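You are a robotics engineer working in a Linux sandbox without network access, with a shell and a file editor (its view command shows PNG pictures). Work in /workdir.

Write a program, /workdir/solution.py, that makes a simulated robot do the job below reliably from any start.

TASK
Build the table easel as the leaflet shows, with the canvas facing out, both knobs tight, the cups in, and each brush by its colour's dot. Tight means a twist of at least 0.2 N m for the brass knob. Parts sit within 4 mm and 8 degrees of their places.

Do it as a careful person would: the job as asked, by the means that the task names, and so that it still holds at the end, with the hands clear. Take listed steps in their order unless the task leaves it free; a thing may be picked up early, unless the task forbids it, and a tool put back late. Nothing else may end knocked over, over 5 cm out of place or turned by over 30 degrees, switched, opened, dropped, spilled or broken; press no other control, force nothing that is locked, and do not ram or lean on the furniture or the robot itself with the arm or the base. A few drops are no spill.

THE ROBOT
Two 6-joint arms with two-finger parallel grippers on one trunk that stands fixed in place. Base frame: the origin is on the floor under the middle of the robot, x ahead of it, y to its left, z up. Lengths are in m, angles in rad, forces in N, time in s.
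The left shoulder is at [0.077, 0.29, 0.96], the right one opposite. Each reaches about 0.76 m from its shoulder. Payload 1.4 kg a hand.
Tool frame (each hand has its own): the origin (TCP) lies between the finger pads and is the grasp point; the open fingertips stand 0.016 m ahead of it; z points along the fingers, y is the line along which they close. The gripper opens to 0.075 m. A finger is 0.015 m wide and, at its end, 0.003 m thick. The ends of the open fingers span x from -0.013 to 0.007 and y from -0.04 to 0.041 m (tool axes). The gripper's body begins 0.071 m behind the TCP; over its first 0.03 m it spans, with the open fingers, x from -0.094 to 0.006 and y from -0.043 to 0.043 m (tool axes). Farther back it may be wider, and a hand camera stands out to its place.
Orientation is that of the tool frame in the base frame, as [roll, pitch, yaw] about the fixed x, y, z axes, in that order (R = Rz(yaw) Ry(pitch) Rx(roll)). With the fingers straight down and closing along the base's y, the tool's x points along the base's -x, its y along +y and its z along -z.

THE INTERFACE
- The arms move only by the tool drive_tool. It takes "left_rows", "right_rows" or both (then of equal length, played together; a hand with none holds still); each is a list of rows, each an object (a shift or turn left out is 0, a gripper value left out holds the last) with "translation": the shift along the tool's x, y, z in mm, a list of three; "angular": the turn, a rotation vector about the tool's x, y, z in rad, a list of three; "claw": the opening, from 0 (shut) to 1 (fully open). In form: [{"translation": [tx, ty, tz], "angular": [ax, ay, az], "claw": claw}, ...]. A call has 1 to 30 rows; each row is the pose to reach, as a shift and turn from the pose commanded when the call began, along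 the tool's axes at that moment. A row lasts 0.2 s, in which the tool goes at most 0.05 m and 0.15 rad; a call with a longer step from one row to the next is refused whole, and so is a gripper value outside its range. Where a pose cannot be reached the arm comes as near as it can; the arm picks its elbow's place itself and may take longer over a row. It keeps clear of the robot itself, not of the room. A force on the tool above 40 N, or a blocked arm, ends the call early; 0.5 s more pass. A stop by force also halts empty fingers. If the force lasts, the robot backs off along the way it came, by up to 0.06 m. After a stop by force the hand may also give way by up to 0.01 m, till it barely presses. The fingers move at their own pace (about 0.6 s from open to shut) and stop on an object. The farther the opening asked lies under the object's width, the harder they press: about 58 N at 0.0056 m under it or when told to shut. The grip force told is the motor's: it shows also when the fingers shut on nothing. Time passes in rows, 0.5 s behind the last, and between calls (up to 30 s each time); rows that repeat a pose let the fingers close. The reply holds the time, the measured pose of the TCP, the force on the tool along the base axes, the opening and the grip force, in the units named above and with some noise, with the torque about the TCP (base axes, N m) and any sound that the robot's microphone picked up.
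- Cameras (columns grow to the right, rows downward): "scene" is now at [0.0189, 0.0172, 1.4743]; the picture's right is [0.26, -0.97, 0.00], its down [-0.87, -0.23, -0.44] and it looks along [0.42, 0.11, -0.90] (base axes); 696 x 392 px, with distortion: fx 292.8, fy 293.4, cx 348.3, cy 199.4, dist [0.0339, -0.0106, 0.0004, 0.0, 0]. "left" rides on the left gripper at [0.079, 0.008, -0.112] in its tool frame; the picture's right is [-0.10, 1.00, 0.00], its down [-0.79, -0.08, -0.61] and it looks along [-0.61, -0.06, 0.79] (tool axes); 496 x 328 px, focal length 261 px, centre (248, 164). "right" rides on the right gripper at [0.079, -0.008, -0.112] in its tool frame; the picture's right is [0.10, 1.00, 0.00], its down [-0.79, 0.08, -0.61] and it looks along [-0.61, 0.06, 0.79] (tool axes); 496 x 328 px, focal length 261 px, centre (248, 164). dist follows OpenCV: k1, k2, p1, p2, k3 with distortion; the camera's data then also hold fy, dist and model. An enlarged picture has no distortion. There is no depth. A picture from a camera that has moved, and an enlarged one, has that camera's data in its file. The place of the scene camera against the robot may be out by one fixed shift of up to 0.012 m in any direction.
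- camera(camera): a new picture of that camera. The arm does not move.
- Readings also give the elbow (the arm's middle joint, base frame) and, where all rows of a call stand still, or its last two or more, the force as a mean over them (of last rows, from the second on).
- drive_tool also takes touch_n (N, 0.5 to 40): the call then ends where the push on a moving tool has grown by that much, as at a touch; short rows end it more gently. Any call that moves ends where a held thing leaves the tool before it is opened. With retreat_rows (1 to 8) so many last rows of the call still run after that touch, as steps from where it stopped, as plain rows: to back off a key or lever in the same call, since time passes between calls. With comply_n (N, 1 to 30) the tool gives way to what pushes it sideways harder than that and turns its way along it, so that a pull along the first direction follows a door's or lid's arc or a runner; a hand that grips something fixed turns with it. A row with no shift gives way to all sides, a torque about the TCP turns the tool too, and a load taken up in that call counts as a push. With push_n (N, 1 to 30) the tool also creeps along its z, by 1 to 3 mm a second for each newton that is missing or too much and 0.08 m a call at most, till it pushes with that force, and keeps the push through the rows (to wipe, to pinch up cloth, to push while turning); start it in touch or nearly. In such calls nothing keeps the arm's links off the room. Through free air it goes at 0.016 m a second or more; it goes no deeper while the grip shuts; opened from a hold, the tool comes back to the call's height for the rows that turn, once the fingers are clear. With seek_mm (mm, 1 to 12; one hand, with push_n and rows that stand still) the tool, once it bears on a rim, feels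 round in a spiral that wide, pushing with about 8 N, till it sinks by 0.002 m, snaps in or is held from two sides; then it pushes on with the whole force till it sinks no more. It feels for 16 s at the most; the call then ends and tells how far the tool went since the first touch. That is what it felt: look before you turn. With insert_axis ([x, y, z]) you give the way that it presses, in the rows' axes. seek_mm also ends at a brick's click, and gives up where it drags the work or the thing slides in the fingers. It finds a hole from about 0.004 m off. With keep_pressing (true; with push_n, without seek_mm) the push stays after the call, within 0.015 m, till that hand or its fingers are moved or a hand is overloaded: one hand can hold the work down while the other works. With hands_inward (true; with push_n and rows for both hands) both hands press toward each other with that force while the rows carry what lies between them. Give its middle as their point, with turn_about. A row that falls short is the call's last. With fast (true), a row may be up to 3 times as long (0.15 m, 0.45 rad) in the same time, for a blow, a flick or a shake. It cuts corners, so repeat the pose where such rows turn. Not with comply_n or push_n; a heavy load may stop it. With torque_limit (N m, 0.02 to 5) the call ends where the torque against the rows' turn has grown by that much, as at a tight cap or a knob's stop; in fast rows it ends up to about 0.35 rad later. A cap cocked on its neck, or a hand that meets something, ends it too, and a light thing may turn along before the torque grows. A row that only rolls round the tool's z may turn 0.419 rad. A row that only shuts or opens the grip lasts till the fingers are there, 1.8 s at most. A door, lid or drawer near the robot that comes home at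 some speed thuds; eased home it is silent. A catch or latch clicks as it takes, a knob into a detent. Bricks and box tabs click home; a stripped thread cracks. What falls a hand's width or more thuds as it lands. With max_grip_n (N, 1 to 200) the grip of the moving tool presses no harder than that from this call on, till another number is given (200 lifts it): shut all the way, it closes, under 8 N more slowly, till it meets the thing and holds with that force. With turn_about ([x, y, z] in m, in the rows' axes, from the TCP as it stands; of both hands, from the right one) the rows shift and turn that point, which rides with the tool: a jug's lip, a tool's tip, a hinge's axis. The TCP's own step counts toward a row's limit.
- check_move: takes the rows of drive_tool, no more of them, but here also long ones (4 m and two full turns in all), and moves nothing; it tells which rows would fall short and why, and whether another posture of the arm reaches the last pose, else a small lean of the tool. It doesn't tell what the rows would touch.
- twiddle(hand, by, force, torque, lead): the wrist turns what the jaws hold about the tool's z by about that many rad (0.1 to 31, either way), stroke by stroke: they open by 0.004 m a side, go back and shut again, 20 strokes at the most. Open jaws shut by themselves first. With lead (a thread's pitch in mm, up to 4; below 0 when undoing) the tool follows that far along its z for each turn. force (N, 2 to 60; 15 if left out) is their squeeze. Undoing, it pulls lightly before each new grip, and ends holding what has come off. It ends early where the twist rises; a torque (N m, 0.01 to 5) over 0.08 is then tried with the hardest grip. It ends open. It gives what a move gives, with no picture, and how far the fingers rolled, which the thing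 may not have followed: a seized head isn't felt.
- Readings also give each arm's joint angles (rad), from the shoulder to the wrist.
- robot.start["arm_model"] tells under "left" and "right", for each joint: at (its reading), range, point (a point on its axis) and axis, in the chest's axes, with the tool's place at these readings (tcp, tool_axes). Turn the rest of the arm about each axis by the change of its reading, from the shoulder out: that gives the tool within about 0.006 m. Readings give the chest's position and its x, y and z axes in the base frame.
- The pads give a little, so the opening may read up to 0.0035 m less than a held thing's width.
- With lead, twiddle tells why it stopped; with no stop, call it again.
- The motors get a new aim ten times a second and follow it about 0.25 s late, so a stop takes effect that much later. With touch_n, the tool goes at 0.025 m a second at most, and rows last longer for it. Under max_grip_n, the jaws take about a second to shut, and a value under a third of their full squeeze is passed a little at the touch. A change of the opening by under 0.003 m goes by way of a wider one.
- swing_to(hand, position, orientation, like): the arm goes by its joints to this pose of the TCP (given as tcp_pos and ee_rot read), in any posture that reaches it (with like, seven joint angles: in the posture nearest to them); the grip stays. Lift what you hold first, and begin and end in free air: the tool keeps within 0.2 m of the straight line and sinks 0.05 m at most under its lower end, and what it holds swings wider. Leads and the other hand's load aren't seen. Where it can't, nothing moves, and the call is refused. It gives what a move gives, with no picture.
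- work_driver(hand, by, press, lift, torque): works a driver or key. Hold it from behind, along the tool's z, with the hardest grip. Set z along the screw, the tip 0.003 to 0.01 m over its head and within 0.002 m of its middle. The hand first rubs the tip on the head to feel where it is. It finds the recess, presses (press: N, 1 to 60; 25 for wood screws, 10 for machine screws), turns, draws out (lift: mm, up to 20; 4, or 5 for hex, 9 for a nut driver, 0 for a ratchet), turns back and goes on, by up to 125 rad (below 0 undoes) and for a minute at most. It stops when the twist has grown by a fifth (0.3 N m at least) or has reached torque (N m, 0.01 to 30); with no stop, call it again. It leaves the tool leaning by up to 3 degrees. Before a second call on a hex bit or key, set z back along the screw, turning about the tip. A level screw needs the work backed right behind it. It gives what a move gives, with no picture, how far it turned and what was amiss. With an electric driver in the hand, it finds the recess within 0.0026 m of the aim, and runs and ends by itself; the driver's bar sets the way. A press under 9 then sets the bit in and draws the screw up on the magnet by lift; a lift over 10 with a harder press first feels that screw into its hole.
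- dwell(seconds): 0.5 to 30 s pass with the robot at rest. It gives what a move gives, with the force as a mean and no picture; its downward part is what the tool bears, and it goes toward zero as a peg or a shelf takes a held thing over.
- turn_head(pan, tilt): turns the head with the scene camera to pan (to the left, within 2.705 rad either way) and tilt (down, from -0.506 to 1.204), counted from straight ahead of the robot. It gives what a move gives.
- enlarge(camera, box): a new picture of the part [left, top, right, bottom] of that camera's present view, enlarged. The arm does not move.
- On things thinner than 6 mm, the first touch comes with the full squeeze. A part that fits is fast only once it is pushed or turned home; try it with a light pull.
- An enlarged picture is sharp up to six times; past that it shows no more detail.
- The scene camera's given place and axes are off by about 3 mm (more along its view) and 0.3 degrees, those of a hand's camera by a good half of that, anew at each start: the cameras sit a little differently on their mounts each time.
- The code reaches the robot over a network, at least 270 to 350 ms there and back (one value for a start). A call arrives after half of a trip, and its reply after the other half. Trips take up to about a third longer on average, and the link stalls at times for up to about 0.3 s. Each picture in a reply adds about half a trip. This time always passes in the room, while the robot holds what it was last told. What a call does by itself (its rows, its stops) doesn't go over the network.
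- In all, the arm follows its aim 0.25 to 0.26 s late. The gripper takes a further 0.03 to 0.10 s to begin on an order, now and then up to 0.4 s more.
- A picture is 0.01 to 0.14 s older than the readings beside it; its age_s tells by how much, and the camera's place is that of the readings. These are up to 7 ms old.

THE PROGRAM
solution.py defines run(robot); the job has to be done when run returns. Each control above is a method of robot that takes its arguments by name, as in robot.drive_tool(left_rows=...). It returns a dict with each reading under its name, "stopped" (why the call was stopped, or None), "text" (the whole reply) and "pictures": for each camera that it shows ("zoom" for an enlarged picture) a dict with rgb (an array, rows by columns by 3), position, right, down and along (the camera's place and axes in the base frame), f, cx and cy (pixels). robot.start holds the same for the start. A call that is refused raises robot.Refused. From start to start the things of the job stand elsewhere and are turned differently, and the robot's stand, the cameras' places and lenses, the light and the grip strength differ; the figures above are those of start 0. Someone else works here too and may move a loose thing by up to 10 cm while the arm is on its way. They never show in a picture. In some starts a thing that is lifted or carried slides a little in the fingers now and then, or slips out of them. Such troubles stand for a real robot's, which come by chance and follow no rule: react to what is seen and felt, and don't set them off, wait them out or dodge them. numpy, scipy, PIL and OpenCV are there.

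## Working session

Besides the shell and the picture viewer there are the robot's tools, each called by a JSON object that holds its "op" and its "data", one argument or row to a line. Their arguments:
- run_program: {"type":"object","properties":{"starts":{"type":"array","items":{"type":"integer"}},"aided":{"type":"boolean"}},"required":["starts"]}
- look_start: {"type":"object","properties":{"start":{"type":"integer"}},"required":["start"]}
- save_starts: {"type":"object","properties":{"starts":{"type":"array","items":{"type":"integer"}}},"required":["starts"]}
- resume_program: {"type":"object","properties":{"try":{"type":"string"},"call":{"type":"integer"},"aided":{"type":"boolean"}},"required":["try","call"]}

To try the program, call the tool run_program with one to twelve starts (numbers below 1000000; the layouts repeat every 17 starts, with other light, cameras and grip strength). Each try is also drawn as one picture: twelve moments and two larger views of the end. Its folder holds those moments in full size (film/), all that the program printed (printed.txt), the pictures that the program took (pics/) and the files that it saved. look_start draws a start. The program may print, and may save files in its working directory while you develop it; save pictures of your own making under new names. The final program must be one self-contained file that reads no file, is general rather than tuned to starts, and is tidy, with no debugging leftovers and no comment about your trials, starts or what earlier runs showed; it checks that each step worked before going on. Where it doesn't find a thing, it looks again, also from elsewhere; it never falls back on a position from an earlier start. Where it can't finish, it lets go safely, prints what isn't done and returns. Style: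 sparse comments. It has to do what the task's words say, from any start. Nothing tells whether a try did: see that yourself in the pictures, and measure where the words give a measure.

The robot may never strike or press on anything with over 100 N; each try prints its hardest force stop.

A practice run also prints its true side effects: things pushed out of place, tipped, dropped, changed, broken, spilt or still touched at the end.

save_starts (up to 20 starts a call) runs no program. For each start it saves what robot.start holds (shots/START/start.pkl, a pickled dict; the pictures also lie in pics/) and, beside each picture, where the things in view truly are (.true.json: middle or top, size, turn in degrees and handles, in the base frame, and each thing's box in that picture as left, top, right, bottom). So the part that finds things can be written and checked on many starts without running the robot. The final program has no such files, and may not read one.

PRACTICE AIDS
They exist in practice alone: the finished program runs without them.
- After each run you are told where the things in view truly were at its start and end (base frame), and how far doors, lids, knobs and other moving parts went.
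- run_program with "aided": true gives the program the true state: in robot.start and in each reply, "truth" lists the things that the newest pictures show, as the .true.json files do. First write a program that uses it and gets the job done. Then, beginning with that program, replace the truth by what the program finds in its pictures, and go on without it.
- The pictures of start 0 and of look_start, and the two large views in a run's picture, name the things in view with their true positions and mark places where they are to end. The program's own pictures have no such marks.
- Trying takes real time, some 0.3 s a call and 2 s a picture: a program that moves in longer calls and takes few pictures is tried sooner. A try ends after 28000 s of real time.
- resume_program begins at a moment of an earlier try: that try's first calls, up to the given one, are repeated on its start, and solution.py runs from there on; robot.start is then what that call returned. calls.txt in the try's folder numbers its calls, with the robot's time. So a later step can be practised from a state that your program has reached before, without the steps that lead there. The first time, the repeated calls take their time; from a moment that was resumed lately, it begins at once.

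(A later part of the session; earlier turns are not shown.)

View /workdir/tmp/m0.png

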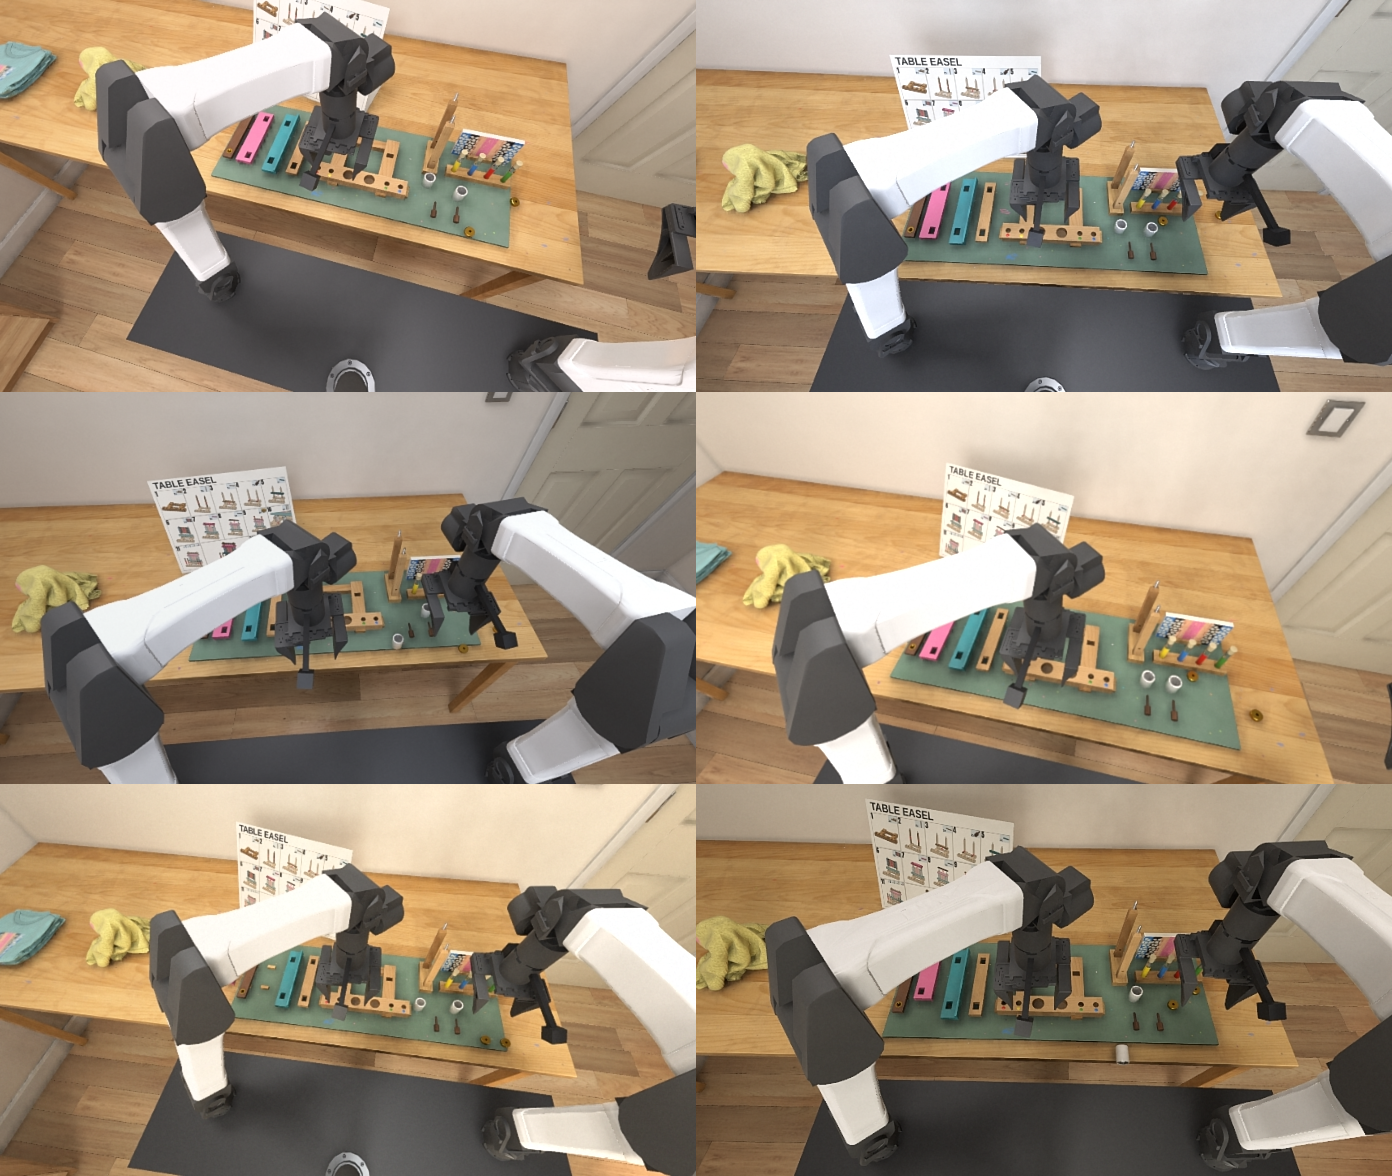

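View /workdir/tmp/m1.png

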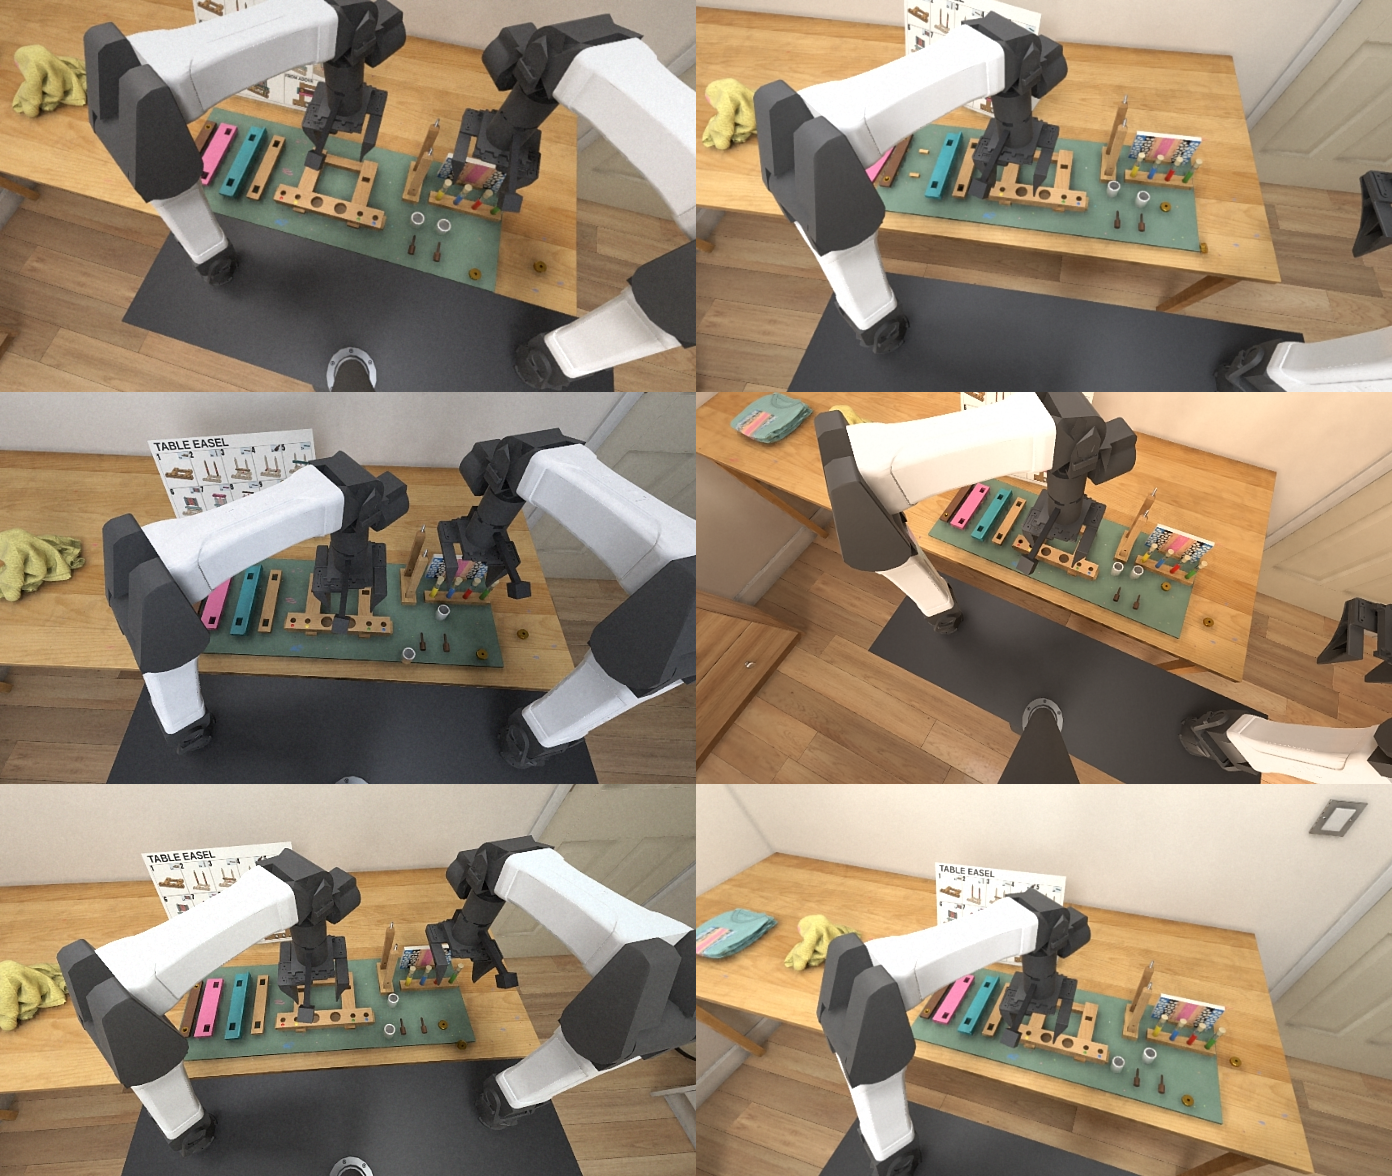

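View /workdir/tmp/m2.png

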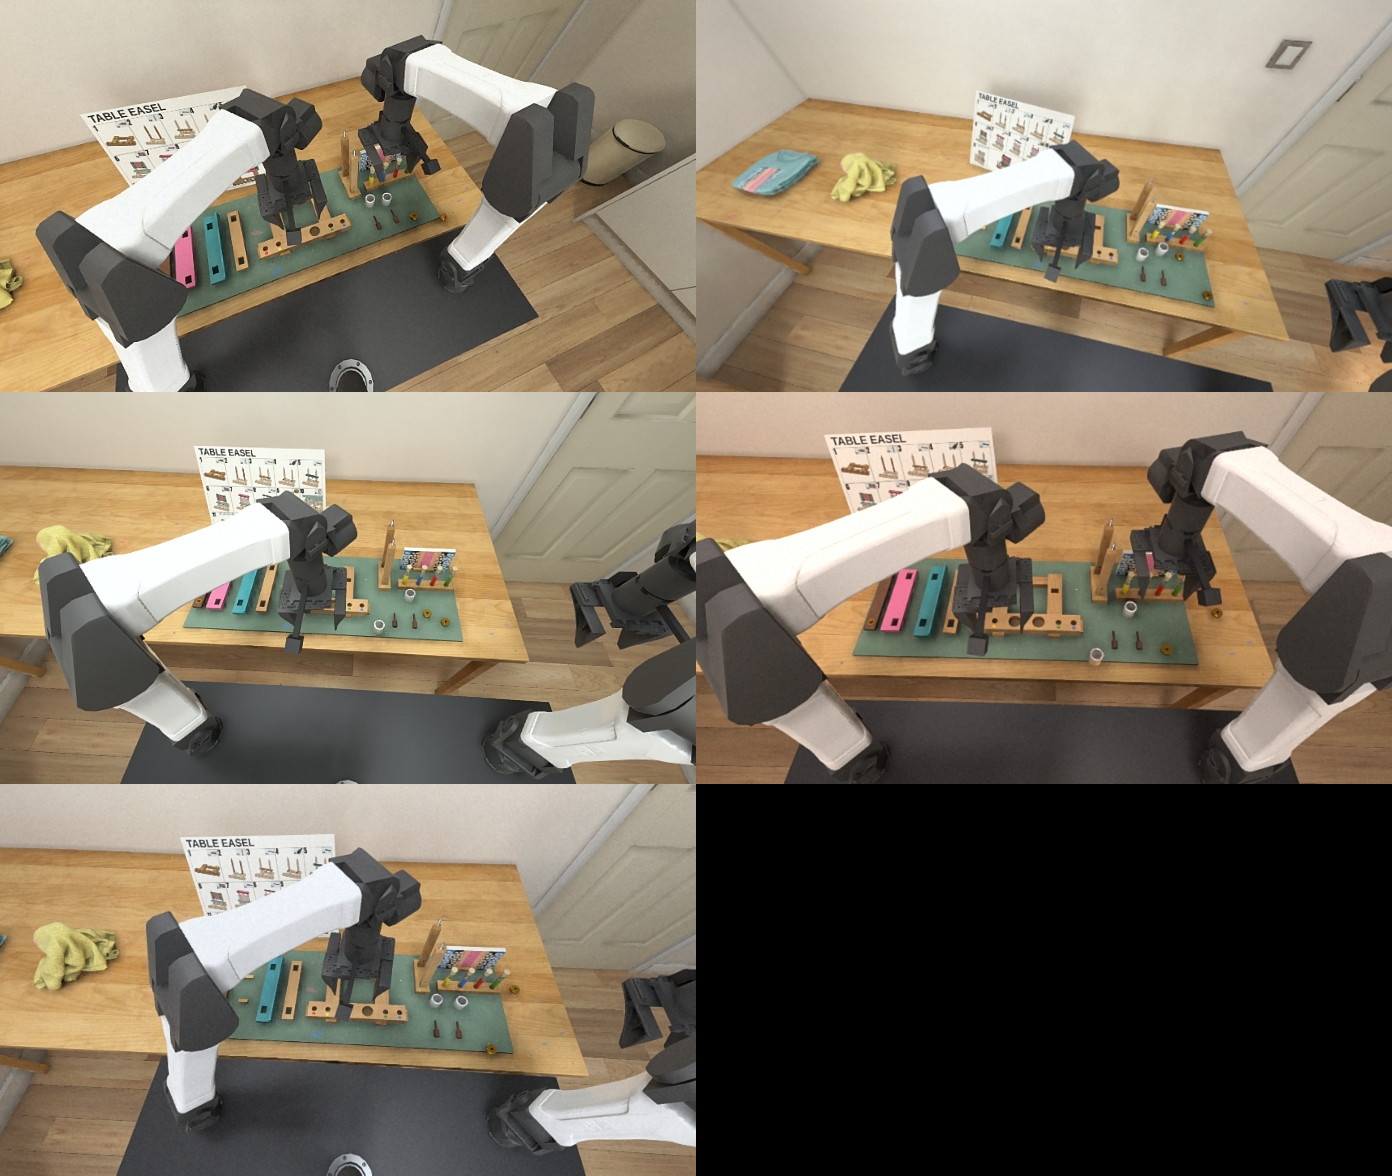

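```bash
cd /workdir && python3 -c "
import json,pickle
for i in range(17):
    th={}
    for c in ['scene','left','right']:
        for t in json.load(open(f'shots/{i}/pics/000_{c}.true.json'))['things']:
            th[(t['name'],tuple(t.get('centre',t.get('top',[]))))]=t
    d=pickle.load(open(f'shots/{i}/start.pkl','rb'))
    print('---',i,d['left_tcp_pos'],d['right_tcp_pos'],d['chest position'],d['head pan, tilt'])
    for k in sorted(th):
        t=th[k]; print('  ',t['name'],k[1],t['yaw'],t['tilt'],t['foot_top_z'], {a:b for a,b in t.items() if a not in ('name','centre','yaw','tilt','foot_top_z','box','size')} or '')
"
```

```text
--- 0 [0.3068, 0.131, 0.992] [0.2527, -0.4748, 0.991] [-0.0001, -0.0, 0.9602] [0.26, 1.117]
   blue stencil brush (0.525, -0.2, 0.802) -90.0 0 [0.749, 0.855] 
   bottom brace (0.49, 0.29, 0.765) 0.0 0 [0.759, 0.771] 
   brass knob (0.352, -0.216, 0.756) 163.0 0 [0.749, 0.763] 
   canvas clamp (0.49, 0.437, 0.761) -180.0 0 [0.752, 0.771] 
   canvas ledge (0.49, 0.354, 0.771) 0.0 0 [0.759, 0.783] 
   dipping cup (0.45, -0.177, 0.769) -90.0 0 [0.749, 0.789] 
   dipping cup (0.47, -0.09, 0.769) 51.0 0 [0.749, 0.789] 
   easel upright (0.52, -0.09, 0.863) -90.0 0 [0.749, 0.977] 
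   easel upright (0.59, -0.09, 0.863) -90.0 0 [0.749, 0.977] 
   green stencil brush (0.525, -0.29, 0.802) -90.0 0 [0.749, 0.855] 
   ledge peg (0.394, -0.18, 0.756) -90.0 90 [0.749, 0.763] 
   ledge peg (0.394, -0.12, 0.756) -90.0 90 [0.749, 0.763] 
   painted canvas (0.6, -0.225, 0.799) -90.0 0 [0.749, 0.849] 
   red stencil brush (0.525, -0.245, 0.802) -90.0 0 [0.749, 0.855] 
   top rail (0.49, 0.49, 0.764) 0.0 0 [0.759, 0.769] 
   yellow stencil brush (0.525, -0.155, 0.802) -90.0 0 [0.749, 0.855] 
--- 1 [0.2722, 0.0243, 0.9929] [0.2857, -0.3025, 0.9925] [-0.0001, 0.0001, 0.96] [0.044, 1.058]
   blue stencil brush (0.425, -0.3, 0.802) -90.0 0 [0.749, 0.855] 
   bottom brace (0.39, 0.19, 0.765) 0.0 0 [0.759, 0.771] 
   brass knob (0.385, -0.322, 0.756) 100.0 0 [0.749, 0.763] 
   canvas clamp (0.39, 0.337, 0.761) -180.0 0 [0.752, 0.771] 
   canvas ledge (0.39, 0.254, 0.771) 0.0 0 [0.759, 0.783] 
   dipping cup (0.35, -0.277, 0.769) -90.0 0 [0.749, 0.789] 
   dipping cup (0.355, -0.194, 0.769) 82.0 0 [0.749, 0.789] 
   easel upright (0.42, -0.19, 0.863) -90.0 0 [0.749, 0.977] 
   easel upright (0.49, -0.19, 0.863) -90.0 0 [0.749, 0.977] 
   green stencil brush (0.425, -0.39, 0.802) -90.0 0 [0.749, 0.855] 
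   ledge peg (0.294, -0.28, 0.756) -90.0 90 [0.749, 0.763] 
   ledge peg (0.294, -0.22, 0.756) -90.0 90 [0.749, 0.763] 
   painted canvas (0.5, -0.325, 0.799) -90.0 0 [0.749, 0.849] 
   red stencil brush (0.425, -0.345, 0.802) -90.0 0 [0.749, 0.855] 
   top rail (0.39, 0.39, 0.764) 0.0 0 [0.759, 0.769] 
   yellow stencil brush (0.425, -0.255, 0.802) -90.0 0 [0.749, 0.855] 
--- 2 [0.2694, 0.0438, 0.9931] [0.3115, -0.2415, 0.9928] [-0.0001, -0.0002, 0.96] [-0.061, 0.923]
   blue stencil brush (0.575, -0.3, 0.802) -90.0 0 [0.749, 0.855] 
   bottom brace (0.54, 0.19, 0.765) 0.0 0 [0.759, 0.771] 
   brass knob (0.379, -0.361, 0.749) 124.0 17 [0.737, 0.761] 
   canvas clamp (0.54, 0.337, 0.761) -180.0 0 [0.752, 0.771] 
   canvas ledge (0.54, 0.254, 0.771) 0.0 0 [0.759, 0.783] 
   dipping cup (0.401, -0.171, 0.769) 61.0 0 [0.749, 0.789] 
   dipping cup (0.5, -0.277, 0.769) -90.0 0 [0.749, 0.789] 
   easel upright (0.57, -0.19, 0.863) -90.0 0 [0.749, 0.977] 
   easel upright (0.64, -0.19, 0.863) -90.0 0 [0.749, 0.977] 
   green stencil brush (0.575, -0.39, 0.802) -90.0 0 [0.749, 0.855] 
   ledge peg (0.444, -0.28, 0.756) -90.0 90 [0.749, 0.763] 
   ledge peg (0.444, -0.22, 0.756) -90.0 90 [0.749, 0.763] 
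   painted canvas (0.65, -0.325, 0.799) -90.0 0 [0.749, 0.849] 
   red stencil brush (0.575, -0.345, 0.802) -90.0 0 [0.749, 0.855] 
   top rail (0.54, 0.39, 0.764) 0.0 0 [0.759, 0.769] 
   yellow stencil brush (0.575, -0.255, 0.802) -90.0 0 [0.749, 0.855] 
--- 3 [0.2627, 0.0722, 0.993] [0.2277, -0.4969, 0.9921] [0.0, -0.0001, 0.9599] [0.201, 0.883]
   blue stencil brush (0.475, -0.25, 0.802) -90.0 0 [0.749, 0.855] 
   bottom brace (0.44, 0.24, 0.765) 0.0 0 [0.759, 0.771] 
   brass knob (0.438, -0.28, 0.756) 16.0 0 [0.749, 0.763] 
   canvas clamp (0.44, 0.387, 0.761) -180.0 0 [0.752, 0.771] 
   canvas ledge (0.44, 0.304, 0.771) 0.0 0 [0.759, 0.783] 
   dipping cup (0.4, -0.227, 0.769) -90.0 0 [0.749, 0.789] 
   dipping cup (0.4, -0.165, 0.769) -90.0 0 [0.749, 0.789] 
   easel upright (0.47, -0.14, 0.863) -90.0 0 [0.749, 0.977] 
   easel upright (0.54, -0.14, 0.863) -90.0 0 [0.749, 0.977] 
   green stencil brush (0.475, -0.34, 0.802) -90.0 0 [0.749, 0.855] 
   ledge peg (0.344, -0.23, 0.756) -90.0 90 [0.749, 0.763] 
   ledge peg (0.344, -0.17, 0.756) -90.0 90 [0.749, 0.763] 
   painted canvas (0.55, -0.275, 0.799) -90.0 0 [0.749, 0.849] 
   red stencil brush (0.475, -0.295, 0.802) -90.0 0 [0.749, 0.855] 
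   top rail (0.44, 0.44, 0.764) 0.0 0 [0.759, 0.769] 
   yellow stencil brush (0.475, -0.205, 0.802) -90.0 0 [0.749, 0.855] 
--- 4 [0.2714, 0.0338, 0.9932] [0.2884, -0.2689, 0.9924] [0.0, 0.0, 0.9601] [0.12, 1.045]
   blue stencil brush (0.475, -0.3, 0.802) -90.0 0 [0.749, 0.855] 
   bottom brace (0.44, 0.19, 0.765) 0.0 0 [0.759, 0.771] 
   brass knob (0.311, -0.357, 0.756) -12.0 0 [0.749, 0.763] 
   canvas clamp (0.493, 0.464, 0.746) 1.0 9 [0.733, 0.759] 
   canvas ledge (0.44, 0.254, 0.771) 0.0 0 [0.759, 0.783] 
   dipping cup (0.393, -0.166, 0.769) -92.0 0 [0.749, 0.789] 
   dipping cup (0.4, -0.277, 0.769) -90.0 0 [0.749, 0.789] 
   easel upright (0.47, -0.19, 0.863) -90.0 0 [0.749, 0.977] 
   easel upright (0.54, -0.19, 0.863) -90.0 0 [0.749, 0.977] 
   green stencil brush (0.475, -0.39, 0.802) -90.0 0 [0.749, 0.855] 
   ledge peg (0.344, -0.28, 0.756) -90.0 90 [0.749, 0.763] 
   ledge peg (0.344, -0.22, 0.756) -90.0 90 [0.749, 0.763] 
   painted canvas (0.55, -0.325, 0.799) -90.0 0 [0.749, 0.849] 
   red stencil brush (0.475, -0.345, 0.802) -90.0 0 [0.749, 0.855] 
   top rail (0.44, 0.39, 0.764) 0.0 0 [0.759, 0.769] 
   yellow stencil brush (0.475, -0.255, 0.802) -90.0 0 [0.749, 0.855] 
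--- 5 [0.2714, 0.0336, 0.9933] [0.2827, -0.2768, 0.9929] [-0.0001, -0.0, 0.9601] [0.026, 1.047]
   blue stencil brush (0.475, -0.3, 0.802) -90.0 0 [0.749, 0.855] 
   bottom brace (0.44, 0.19, 0.765) 0.0 0 [0.759, 0.771] 
   brass knob (0.391, -0.322, 0.756) -166.0 0 [0.749, 0.763] 
   canvas clamp (0.48, 0.334, 0.761) 1.0 0 [0.752, 0.771] 
   canvas ledge (0.44, 0.254, 0.771) 0.0 0 [0.759, 0.783] 
   dipping cup (0.256, -0.177, 0.755) 88.0 91 [0.734, 0.775] 
   dipping cup (0.414, -0.224, 0.769) 79.0 0 [0.749, 0.789] 
   easel upright (0.47, -0.19, 0.863) -90.0 0 [0.749, 0.977] 
   easel upright (0.54, -0.19, 0.863) -90.0 0 [0.749, 0.977] 
   green stencil brush (0.475, -0.39, 0.802) -90.0 0 [0.749, 0.855] 
   ledge peg (0.344, -0.28, 0.756) -90.0 90 [0.749, 0.763] 
   ledge peg (0.344, -0.22, 0.756) -90.0 90 [0.749, 0.763] 
   painted canvas (0.55, -0.325, 0.799) -90.0 0 [0.749, 0.849] 
   red stencil brush (0.475, -0.345, 0.802) -90.0 0 [0.749, 0.855] 
   top rail (0.44, 0.39, 0.764) 0.0 0 [0.759, 0.769] 
   yellow stencil brush (0.475, -0.255, 0.802) -90.0 0 [0.749, 0.855] 
--- 6 [0.3071, 0.1281, 0.9927] [0.308, -0.1269, 0.9926] [0.0002, 0.0001, 0.96] [0.284, 1.161]
   blue stencil brush (0.375, -0.15, 0.802) -90.0 0 [0.749, 0.855] 
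   bottom brace (0.34, 0.34, 0.765) 0.0 0 [0.759, 0.771] 
   brass knob (0.215, -0.219, 0.756) -99.0 0 [0.749, 0.763] 
   canvas clamp (0.34, 0.487, 0.761) -180.0 0 [0.752, 0.771] 
   canvas ledge (0.34, 0.404, 0.771) 0.0 0 [0.759, 0.783] 
   dipping cup (0.3, -0.127, 0.769) -90.0 0 [0.749, 0.789] 
   dipping cup (0.3, -0.065, 0.769) -90.0 0 [0.749, 0.789] 
   easel upright (0.37, -0.04, 0.863) -90.0 0 [0.749, 0.977] 
   easel upright (0.44, -0.04, 0.863) -90.0 0 [0.749, 0.977] 
   green stencil brush (0.375, -0.24, 0.802) -90.0 0 [0.749, 0.855] 
   ledge peg (0.244, -0.13, 0.756) -90.0 90 [0.749, 0.763] 
   ledge peg (0.244, -0.07, 0.756) -90.0 90 [0.749, 0.763] 
   painted canvas (0.45, -0.175, 0.799) -90.0 0 [0.749, 0.849] 
   red stencil brush (0.375, -0.195, 0.802) -90.0 0 [0.749, 0.855] 
   top rail (0.34, 0.54, 0.764) 0.0 0 [0.759, 0.769] 
   yellow stencil brush (0.375, -0.105, 0.802) -90.0 0 [0.749, 0.855] 
--- 7 [0.3162, 0.1091, 0.9929] [0.2578, -0.4709, 1.0217] [-0.0002, -0.0001, 0.9599] [0.136, 1.073]
   blue stencil brush (0.525, -0.2, 0.802) -90.0 0 [0.749, 0.855] 
   bottom brace (0.49, 0.29, 0.765) 0.0 0 [0.759, 0.771] 
   brass knob (0.445, -0.24, 0.756) 90.0 0 [0.749, 0.763] 
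   canvas clamp (0.461, 0.556, 0.746) 173.0 9 [0.733, 0.759] 
   canvas ledge (0.49, 0.354, 0.771) 0.0 0 [0.759, 0.783] 
   dipping cup (0.45, -0.177, 0.769) -90.0 0 [0.749, 0.789] 
   dipping cup (0.471, -0.103, 0.769) -63.0 0 [0.749, 0.789] 
   easel upright (0.52, -0.09, 0.863) -90.0 0 [0.749, 0.977] 
   easel upright (0.59, -0.09, 0.863) -90.0 0 [0.749, 0.977] 
   green stencil brush (0.525, -0.29, 0.802) -90.0 0 [0.749, 0.855] 
   ledge peg (0.394, -0.18, 0.756) -90.0 90 [0.749, 0.763] 
   ledge peg (0.394, -0.12, 0.756) -90.0 90 [0.749, 0.763] 
   painted canvas (0.6, -0.225, 0.799) -90.0 0 [0.749, 0.849] 
   red stencil brush (0.525, -0.245, 0.802) -90.0 0 [0.749, 0.855] 
   top rail (0.49, 0.49, 0.764) 0.0 0 [0.759, 0.769] 
   yellow stencil brush (0.525, -0.155, 0.802) -90.0 0 [0.749, 0.855] 
--- 8 [0.2721, 0.0225, 0.9931] [0.3338, -0.2102, 0.9923] [-0.0001, 0.0, 0.9599] [0.045, 1.066]
   blue stencil brush (0.425, -0.25, 0.802) -90.0 0 [0.749, 0.855] 
   bottom brace (0.39, 0.24, 0.765) 0.0 0 [0.759, 0.771] 
   brass knob (0.266, -0.316, 0.756) 27.0 0 [0.749, 0.763] 
   canvas clamp (0.39, 0.387, 0.761) -180.0 0 [0.752, 0.771] 
   canvas ledge (0.39, 0.304, 0.771) 0.0 0 [0.759, 0.783] 
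   dipping cup (0.249, -0.127, 0.769) 139.0 0 [0.749, 0.789] 
   dipping cup (0.371, -0.225, 0.769) -30.0 0 [0.749, 0.789] 
   easel upright (0.42, -0.14, 0.863) -90.0 0 [0.749, 0.977] 
   easel upright (0.49, -0.14, 0.863) -90.0 0 [0.749, 0.977] 
   green stencil brush (0.425, -0.34, 0.802) -90.0 0 [0.749, 0.855] 
   ledge peg (0.294, -0.23, 0.756) -90.0 90 [0.749, 0.763] 
   ledge peg (0.294, -0.17, 0.756) -90.0 90 [0.749, 0.763] 
   painted canvas (0.5, -0.275, 0.799) -90.0 0 [0.749, 0.849] 
   red stencil brush (0.425, -0.295, 0.802) -90.0 0 [0.749, 0.855] 
   top rail (0.39, 0.44, 0.764) 0.0 0 [0.759, 0.769] 
   yellow stencil brush (0.425, -0.205, 0.802) -90.0 0 [0.749, 0.855] 
--- 9 [0.2482, 0.112, 1.0236] [0.2672, -0.4523, 0.9909] [0.0, 0.0001, 0.9601] [0.417, 1.201]
   blue stencil brush (0.475, -0.15, 0.802) -90.0 0 [0.749, 0.855] 
   bottom brace (0.44, 0.34, 0.765) 0.0 0 [0.759, 0.771] 
   brass knob (0.424, -0.193, 0.756) -136.0 0 [0.749, 0.763] 
   canvas clamp (0.44, 0.487, 0.761) -180.0 0 [0.752, 0.771] 
   canvas ledge (0.44, 0.404, 0.771) 0.0 0 [0.759, 0.783] 
   dipping cup (0.412, -0.04, 0.769) -23.0 0 [0.749, 0.789] 
   dipping cup (0.425, -0.097, 0.769) 60.0 0 [0.749, 0.789] 
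   easel upright (0.47, -0.04, 0.863) -90.0 0 [0.749, 0.977] 
   easel upright (0.54, -0.04, 0.863) -90.0 0 [0.749, 0.977] 
   green stencil brush (0.475, -0.24, 0.802) -90.0 0 [0.749, 0.855] 
   ledge peg (0.344, -0.13, 0.756) -90.0 90 [0.749, 0.763] 
   ledge peg (0.344, -0.07, 0.756) -90.0 90 [0.749, 0.763] 
   painted canvas (0.55, -0.175, 0.799) -90.0 0 [0.749, 0.849] 
   red stencil brush (0.475, -0.195, 0.802) -90.0 0 [0.749, 0.855] 
   top rail (0.44, 0.54, 0.764) 0.0 0 [0.759, 0.769] 
   yellow stencil brush (0.475, -0.105, 0.802) -90.0 0 [0.749, 0.855] 
--- 10 [0.2693, 0.0463, 1.0146] [0.306, -0.2492, 0.993] [0.0001, 0.0001, 0.96] [-0.066, 1.045]
   blue stencil brush (0.425, -0.25, 0.802) -90.0 0 [0.749, 0.855] 
   bottom brace (0.39, 0.24, 0.765) 0.0 0 [0.759, 0.771] 
   brass knob (0.29, -0.286, 0.756) 125.0 0 [0.749, 0.763] 
   canvas clamp (0.39, 0.387, 0.761) -180.0 0 [0.752, 0.771] 
   canvas ledge (0.39, 0.304, 0.771) 0.0 0 [0.759, 0.783] 
   dipping cup (0.276, -0.127, 0.769) 174.0 0 [0.749, 0.789] 
   dipping cup (0.369, -0.151, 0.769) -156.0 0 [0.749, 0.789] 
   easel upright (0.42, -0.14, 0.863) -90.0 0 [0.749, 0.977] 
   easel upright (0.49, -0.14, 0.863) -90.0 0 [0.749, 0.977] 
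   green stencil brush (0.425, -0.34, 0.802) -90.0 0 [0.749, 0.855] 
   ledge peg (0.294, -0.23, 0.756) -90.0 90 [0.749, 0.763] 
   ledge peg (0.294, -0.17, 0.756) -90.0 90 [0.749, 0.763] 
   painted canvas (0.5, -0.275, 0.799) -90.0 0 [0.749, 0.849] 
   red stencil brush (0.425, -0.295, 0.802) -90.0 0 [0.749, 0.855] 
   top rail (0.39, 0.44, 0.764) 0.0 0 [0.759, 0.769] 
   yellow stencil brush (0.425, -0.205, 0.802) -90.0 0 [0.749, 0.855] 
--- 11 [0.3117, 0.1197, 0.993] [0.2523, -0.4758, 1.0211] [-0.0, -0.0001, 0.9599] [0.281, 0.873]
   blue stencil brush (0.525, -0.2, 0.802) -90.0 0 [0.749, 0.855] 
   bottom brace (0.49, 0.29, 0.765) 0.0 0 [0.759, 0.771] 
   brass knob (0.368, -0.24, 0.756) -65.0 0 [0.749, 0.763] 
   canvas clamp (0.49, 0.437, 0.761) -180.0 0 [0.752, 0.771] 
   canvas ledge (0.49, 0.354, 0.771) 0.0 0 [0.759, 0.783] 
   dipping cup (0.405, -0.066, 0.769) 8.0 0 [0.749, 0.789] 
   dipping cup (0.452, -0.141, 0.769) -86.0 0 [0.749, 0.789] 
   easel upright (0.52, -0.09, 0.863) -90.0 0 [0.749, 0.977] 
   easel upright (0.59, -0.09, 0.863) -90.0 0 [0.749, 0.977] 
   green stencil brush (0.525, -0.29, 0.802) -90.0 0 [0.749, 0.855] 
   ledge peg (0.394, -0.18, 0.756) -90.0 90 [0.749, 0.763] 
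   ledge peg (0.394, -0.12, 0.756) -90.0 90 [0.749, 0.763] 
   painted canvas (0.6, -0.225, 0.799) -90.0 0 [0.749, 0.849] 
   red stencil brush (0.525, -0.245, 0.802) -90.0 0 [0.749, 0.855] 
   top rail (0.49, 0.49, 0.764) 0.0 0 [0.759, 0.769] 
   yellow stencil brush (0.525, -0.155, 0.802) -90.0 0 [0.749, 0.855] 
--- 12 [0.272, -0.0079, 0.9934] [0.307, -0.2478, 0.993] [0.0002, 0.0, 0.9602] [-0.368, 1.061]
   blue stencil brush (0.425, -0.3, 0.802) -90.0 0 [0.749, 0.855] 
   bottom brace (0.39, 0.19, 0.765) 0.0 0 [0.759, 0.771] 
   brass knob (0.271, -0.337, 0.756) -50.0 0 [0.749, 0.763] 
   canvas clamp (0.39, 0.337, 0.761) -180.0 0 [0.752, 0.771] 
   canvas ledge (0.39, 0.254, 0.771) 0.0 0 [0.759, 0.783] 
   dipping cup (0.35, -0.277, 0.769) -90.0 0 [0.749, 0.789] 
   dipping cup (0.364, -0.225, 0.769) -148.0 0 [0.749, 0.789] 
   easel upright (0.42, -0.19, 0.863) -90.0 0 [0.749, 0.977] 
   easel upright (0.49, -0.19, 0.863) -90.0 0 [0.749, 0.977] 
   green stencil brush (0.425, -0.39, 0.802) -90.0 0 [0.749, 0.855] 
   ledge peg (0.294, -0.28, 0.756) -90.0 90 [0.749, 0.763] 
   ledge peg (0.294, -0.22, 0.756) -90.0 90 [0.749, 0.763] 
   painted canvas (0.5, -0.325, 0.799) -90.0 0 [0.749, 0.849] 
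   red stencil brush (0.425, -0.345, 0.802) -90.0 0 [0.749, 0.855] 
   top rail (0.39, 0.39, 0.764) 0.0 0 [0.759, 0.769] 
   yellow stencil brush (0.425, -0.255, 0.802) -90.0 0 [0.749, 0.855] 
--- 13 [0.272, 0.0265, 0.9931] [0.2205, -0.507, 0.9919] [0.0001, -0.0002, 0.96] [0.204, 0.894]
   blue stencil brush (0.525, -0.3, 0.802) -90.0 0 [0.749, 0.855] 
   bottom brace (0.49, 0.19, 0.765) 0.0 0 [0.759, 0.771] 
   brass knob (0.476, -0.338, 0.756) 173.0 0 [0.749, 0.763] 
   canvas clamp (0.495, 0.478, 0.746) 174.0 9 [0.733, 0.759] 
   canvas ledge (0.49, 0.254, 0.771) 0.0 0 [0.759, 0.783] 
   dipping cup (0.45, -0.215, 0.769) -90.0 0 [0.749, 0.789] 
   dipping cup (0.483, -0.278, 0.769) -126.0 0 [0.749, 0.789] 
   easel upright (0.52, -0.19, 0.863) -90.0 0 [0.749, 0.977] 
   easel upright (0.59, -0.19, 0.863) -90.0 0 [0.749, 0.977] 
   green stencil brush (0.525, -0.39, 0.802) -90.0 0 [0.749, 0.855] 
   ledge peg (0.394, -0.28, 0.756) -90.0 90 [0.749, 0.763] 
   ledge peg (0.394, -0.22, 0.756) -90.0 90 [0.749, 0.763] 
   painted canvas (0.6, -0.325, 0.799) -90.0 0 [0.749, 0.849] 
   red stencil brush (0.525, -0.345, 0.802) -90.0 0 [0.749, 0.855] 
   top rail (0.49, 0.39, 0.764) 0.0 0 [0.759, 0.769] 
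   yellow stencil brush (0.525, -0.255, 0.802) -90.0 0 [0.749, 0.855] 
--- 14 [0.2582, 0.0848, 0.9932] [0.2538, -0.4745, 0.992] [0.0001, 0.0, 0.9601] [0.056, 1.009]
   blue stencil brush (0.525, -0.2, 0.802) -90.0 0 [0.749, 0.855] 
   bottom brace (0.49, 0.29, 0.765) 0.0 0 [0.759, 0.771] 
   brass knob (0.42, -0.22, 0.756) -78.0 0 [0.749, 0.763] 
   canvas clamp (0.49, 0.437, 0.761) -180.0 0 [0.752, 0.771] 
   canvas ledge (0.49, 0.354, 0.771) 0.0 0 [0.759, 0.783] 
   dipping cup (0.36, -0.07, 0.769) 147.0 0 [0.749, 0.789] 
   dipping cup (0.473, -0.167, 0.769) -38.0 0 [0.749, 0.789] 
   easel upright (0.52, -0.09, 0.863) -90.0 0 [0.749, 0.977] 
   easel upright (0.59, -0.09, 0.863) -90.0 0 [0.749, 0.977] 
   green stencil brush (0.525, -0.29, 0.802) -90.0 0 [0.749, 0.855] 
   ledge peg (0.394, -0.18, 0.756) -90.0 90 [0.749, 0.763] 
   ledge peg (0.394, -0.12, 0.756) -90.0 90 [0.749, 0.763] 
   painted canvas (0.6, -0.225, 0.799) -90.0 0 [0.749, 0.849] 
   red stencil brush (0.525, -0.245, 0.802) -90.0 0 [0.749, 0.855] 
   top rail (0.49, 0.49, 0.764) 0.0 0 [0.759, 0.769] 
   yellow stencil brush (0.525, -0.155, 0.802) -90.0 0 [0.749, 0.855] 
--- 15 [0.2592, 0.0805, 0.9932] [0.3341, -0.2114, 0.9927] [0.0001, 0.0002, 0.96] [0.024, 1.012]
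   blue stencil brush (0.475, -0.25, 0.802) -90.0 0 [0.749, 0.855] 
   bottom brace (0.44, 0.24, 0.765) 0.0 0 [0.759, 0.771] 
   brass knob (0.32, -0.294, 0.756) 70.0 0 [0.749, 0.763] 
   canvas clamp (0.44, 0.387, 0.761) -180.0 0 [0.752, 0.771] 
   canvas ledge (0.44, 0.304, 0.771) 0.0 0 [0.759, 0.783] 
   dipping cup (0.292, -0.119, 0.769) -173.0 0 [0.749, 0.789] 
   dipping cup (0.421, -0.213, 0.769) -92.0 0 [0.749, 0.789] 
   easel upright (0.47, -0.14, 0.863) -90.0 0 [0.749, 0.977] 
   easel upright (0.54, -0.14, 0.863) -90.0 0 [0.749, 0.977] 
   green stencil brush (0.475, -0.34, 0.802) -90.0 0 [0.749, 0.855] 
   ledge peg (0.344, -0.23, 0.756) -90.0 90 [0.749, 0.763] 
   ledge peg (0.344, -0.17, 0.756) -90.0 90 [0.749, 0.763] 
   painted canvas (0.55, -0.275, 0.799) -90.0 0 [0.749, 0.849] 
   red stencil brush (0.475, -0.295, 0.802) -90.0 0 [0.749, 0.855] 
   top rail (0.44, 0.44, 0.764) 0.0 0 [0.759, 0.769] 
   yellow stencil brush (0.475, -0.205, 0.802) -90.0 0 [0.749, 0.855] 
--- 16 [0.274, 0.0054, 0.9933] [0.2007, -0.5195, 0.9925] [-0.0001, -0.0001, 0.9601] [0.054, 1.073]
   blue stencil brush (0.425, -0.3, 0.802) -90.0 0 [0.749, 0.855] 
   bottom brace (0.39, 0.19, 0.765) 0.0 0 [0.759, 0.771] 
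   brass knob (0.244, -0.357, 0.756) -19.0 0 [0.749, 0.763] 
   brass knob (0.431, -0.464, 0.747) 165.0 0 [0.74, 0.754] 
   canvas ledge (0.39, 0.254, 0.771) 0.0 0 [0.759, 0.783] 
   dipping cup (0.366, -0.289, 0.769) 42.0 0 [0.749, 0.789] 
   dipping cup (0.369, -0.222, 0.769) 100.0 0 [0.749, 0.789] 
   easel upright (0.42, -0.19, 0.863) -90.0 0 [0.749, 0.977] 
   easel upright (0.49, -0.19, 0.863) -90.0 0 [0.749, 0.977] 
   green stencil brush (0.425, -0.39, 0.802) -90.0 0 [0.749, 0.855] 
   ledge peg (0.294, -0.28, 0.756) -90.0 90 [0.749, 0.763] 
   ledge peg (0.294, -0.22, 0.756) -90.0 90 [0.749, 0.763] 
   painted canvas (0.5, -0.325, 0.799) -90.0 0 [0.749, 0.849] 
   red stencil brush (0.425, -0.345, 0.802) -90.0 0 [0.749, 0.855] 
   top rail (0.39, 0.39, 0.764) 0.0 0 [0.759, 0.769] 
   yellow stencil brush (0.425, -0.255, 0.802) -90.0 0 [0.749, 0.855] 
```

```bash
cd /workdir && cat > solution.py <<'EOF'
import numpy as np, pickle, os, time
def run(robot):
    print(os.getcwd(), [a for a in dir(robot) if not a.startswith('_')])
    r=robot.swing_to(hand='left',position=[0.15,0.58,1.0],orientation=[3.1416,0,3.1416+1.0]); print(r['text'])
    r=robot.turn_head(pan=0.3,tilt=0.85); print(r['text'])
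    r=robot.camera(camera='scene'); print(r['text'])
    pic=r['pictures']['scene']
    def px(p):
        d=np.array(p)-pic['position']; z=d@pic['along']
        return pic['cx']+pic['f']*(d@pic['right'])/z, pic['cy']+pic['f']*(d@pic['down'])/z
    def zoom(p,w):
        u,v=px(p); h=w*392/696
        r=robot.enlarge(camera='scene',box=[int(u-w/2),int(v-h/2),int(u+w/2),int(v+h/2)])
        print(r['text'], {a:(b if a!='rgb' else b.shape) for a,b in r['pictures']['zoom'].items()})
    zoom([0.74,0.30,0.87],220)
    for y in (0.42,0.30,0.18):
        for z in (0.95,0.87,0.79):
            zoom([0.74,y,z],80)
    zoom([0.49,0.1,0.76],130)
    zoom([0.49,0.4,0.76],140)
    zoom([0.5,-0.2,0.8],180)
    zoom([0.39,-0.18,0.76],100)
EOF
```

```text
(no output)
```

{"op": "run_program", "data": {
  "starts": [0],
  "aided": true
}}

```text
start 0: the program ran to its end; ended at 12 s after 17 calls; force stops 0; side effects: none; picture: runs/002_start0/film.png
truly, at the start (base frame, m): easel upright middle [0.59, -0.09, 0.863], turned -90.0 degrees; ledge peg middle [0.394, -0.12, 0.756], turned -90.0 degrees; easel upright middle [0.52, -0.09, 0.863], turned -90.0 degrees; ledge peg middle [0.394, -0.18, 0.756], turned -90.0 degrees; bottom brace middle [0.49, 0.29, 0.765], turned 0.0 degrees; canvas ledge middle [0.49, 0.354, 0.771], turned 0.0 degrees; canvas clamp middle [0.49, 0.437, 0.761], turned -180.0 degrees; top rail middle [0.49, 0.49, 0.764], turned 0.0 degrees; painted canvas middle [0.6, -0.225, 0.799], turned -90.0 degrees; dipping cup middle [0.47, -0.09, 0.769], turned 51.0 degrees; dipping cup middle [0.45, -0.177, 0.769], turned -90.0 degrees; red stencil brush middle [0.525, -0.245, 0.802], turned -90.0 degrees; yellow stencil brush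 middle [0.525, -0.155, 0.802], turned -90.0 degrees; green stencil brush middle [0.525, -0.29, 0.802], turned -90.0 degrees; blue stencil brush middle [0.525, -0.2, 0.802], turned -90.0 degrees; brass knob middle [0.352, -0.216, 0.756], turned 163.0 degrees
truly, at the end (base frame, m): easel upright middle [0.59, -0.09, 0.863], turned -90.0 degrees; ledge peg middle [0.394, -0.12, 0.756], turned -90.0 degrees; easel upright middle [0.52, -0.09, 0.863], turned -90.0 degrees; ledge peg middle [0.394, -0.18, 0.756], turned -90.0 degrees; bottom brace middle [0.49, 0.29, 0.765], turned 0.0 degrees; canvas ledge middle [0.49, 0.354, 0.771], turned 0.0 degrees; canvas clamp middle [0.49, 0.437, 0.761], turned -180.0 degrees; top rail middle [0.49, 0.49, 0.764], turned 0.0 degrees; painted canvas middle [0.6, -0.225, 0.799], turned -90.0 degrees; dipping cup middle [0.47, -0.09, 0.769], turned 51.0 degrees; dipping cup middle [0.45, -0.177, 0.769], turned -90.0 degrees; red stencil brush middle [0.525, -0.245, 0.802], turned -90.0 degrees; yellow stencil brush middle [0.525, -0.155, 0.802], turned -90.0 degrees; green stencil brush middle [0.525, -0.29, 0.802], turned -90.0 degrees; blue stencil brush middle [0.525, -0.2, 0.802], turned -90.0 degrees; brass knob middle [0.352, -0.216, 0.756], turned 163.0 degrees
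f': 2545.8, 'cx': 498.1, 'cy': 609.8, 'age_s': 0.036, 'rgb': (390, 696, 3)}
8.68 times; it has an f, cx and cy of its own {'position': array([0.0362, 0.0252, 1.4947]), 'right': array([ 0.2939, -0.9558,  0.    ]), 'down': array([-0.7197, -0.2213, -0.6581]), 'along': array([ 0.629 ,  0.1934, -0.7529]), 'f': 2541.2, 'cx': 489.1, 'cy': 453.2, 'age_s': 0.031, 'rgb': (390, 696, 3)}
8.71 times; it has an f, cx and cy of its own {'position': array([0.0362, 0.0252, 1.4947]), 'right': array([ 0.2939, -0.9558,  0.    ]), 'down': array([-0.7197, -0.2213, -0.6581]), 'along': array([ 0.629 ,  0.1934, -0.7529]), 'f': 2550.2, 'cx': 185.5, 'cy': 722.6, 'age_s': 0.046, 'rgb': (390, 696, 3)}
8.68 times; it has an f, cx and cy of its own {'position': array([0.0362, 0.0252, 1.4947]), 'right': array([ 0.2939, -0.9558,  0.    ]), 'down': array([-0.7197, -0.2213, -0.6581]), 'along': array([ 0.629 ,  0.1934, -0.7529]), 'f': 2541.2, 'cx': 194.5, 'cy': 548.4, 'age_s': 0.024, 'rgb': (390, 696, 3)}
8.68 times; it has an f, cx and cy of its own {'position': array([0.0362, 0.0252, 1.4947]), 'right': array([ 0.2939, -0.9558,  0.    ]), 'down': array([-0.7197, -0.2213, -0.6581]), 'along': array([ 0.629 ,  0.1934, -0.7529]), 'f': 2541.2, 'cx': 203.6, 'cy': 392.9, 'age_s': 0.032, 'rgb': (390, 696, 3)}
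5.30 times; it has an f, cx and cy of its own {'position': array([0.0362, 0.0252, 1.4947]), 'right': array([ 0.2939, -0.9558,  0.    ]), 'down': array([-0.7197, -0.2213, -0.6581]), 'along': array([ 0.629 ,  0.1934, -0.7529]), 'f': 1551.0, 'cx': 238.6, 'cy': -56.1, 'age_s': 0.04, 'rgb': (390, 696, 3)}
4.95 times; it has an f, cx and cy of its own {'position': array([0.0362, 0.0252, 1.4947]), 'right': array([ 0.2939, -0.9558,  0.    ]), 'down': array([-0.7197, -0.2213, -0.6581]), 'along': array([ 0.629 ,  0.1934, -0.7529]), 'f': 1449.1, 'cx': 703.1, 'cy': 81.0, 'age_s': 0.045, 'rgb': (390, 696, 3)}
3.88 times; it has an f, cx and cy of its own {'position': array([0.0362, 0.0252, 1.4947]), 'right': array([ 0.2939, -0.9558,  0.    ]), 'down': array([-0.7197, -0.2213, -0.6581]), 'along': array([ 0.629 ,  0.1934, -0.7529]), 'f': 1136.7, 'cx': -160.1, 'cy': -55.6, 'age_s': 0.05, 'rgb': (390, 696, 3)}
6.99 times; it has an f, cx and cy of its own {'position': array([0.0362, 0.0252, 1.4947]), 'right': array([ 0.2939, -0.9558,  0.    ]), 'down': array([-0.7197, -0.2213, -0.6581]), 'along': array([ 0.629 ,  0.1934, -0.7529]), 'f': 2047.7, 'cx': -473.2, 'cy': -555.5, 'age_s': 0.028, 'rgb': (390, 696, 3)}
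```

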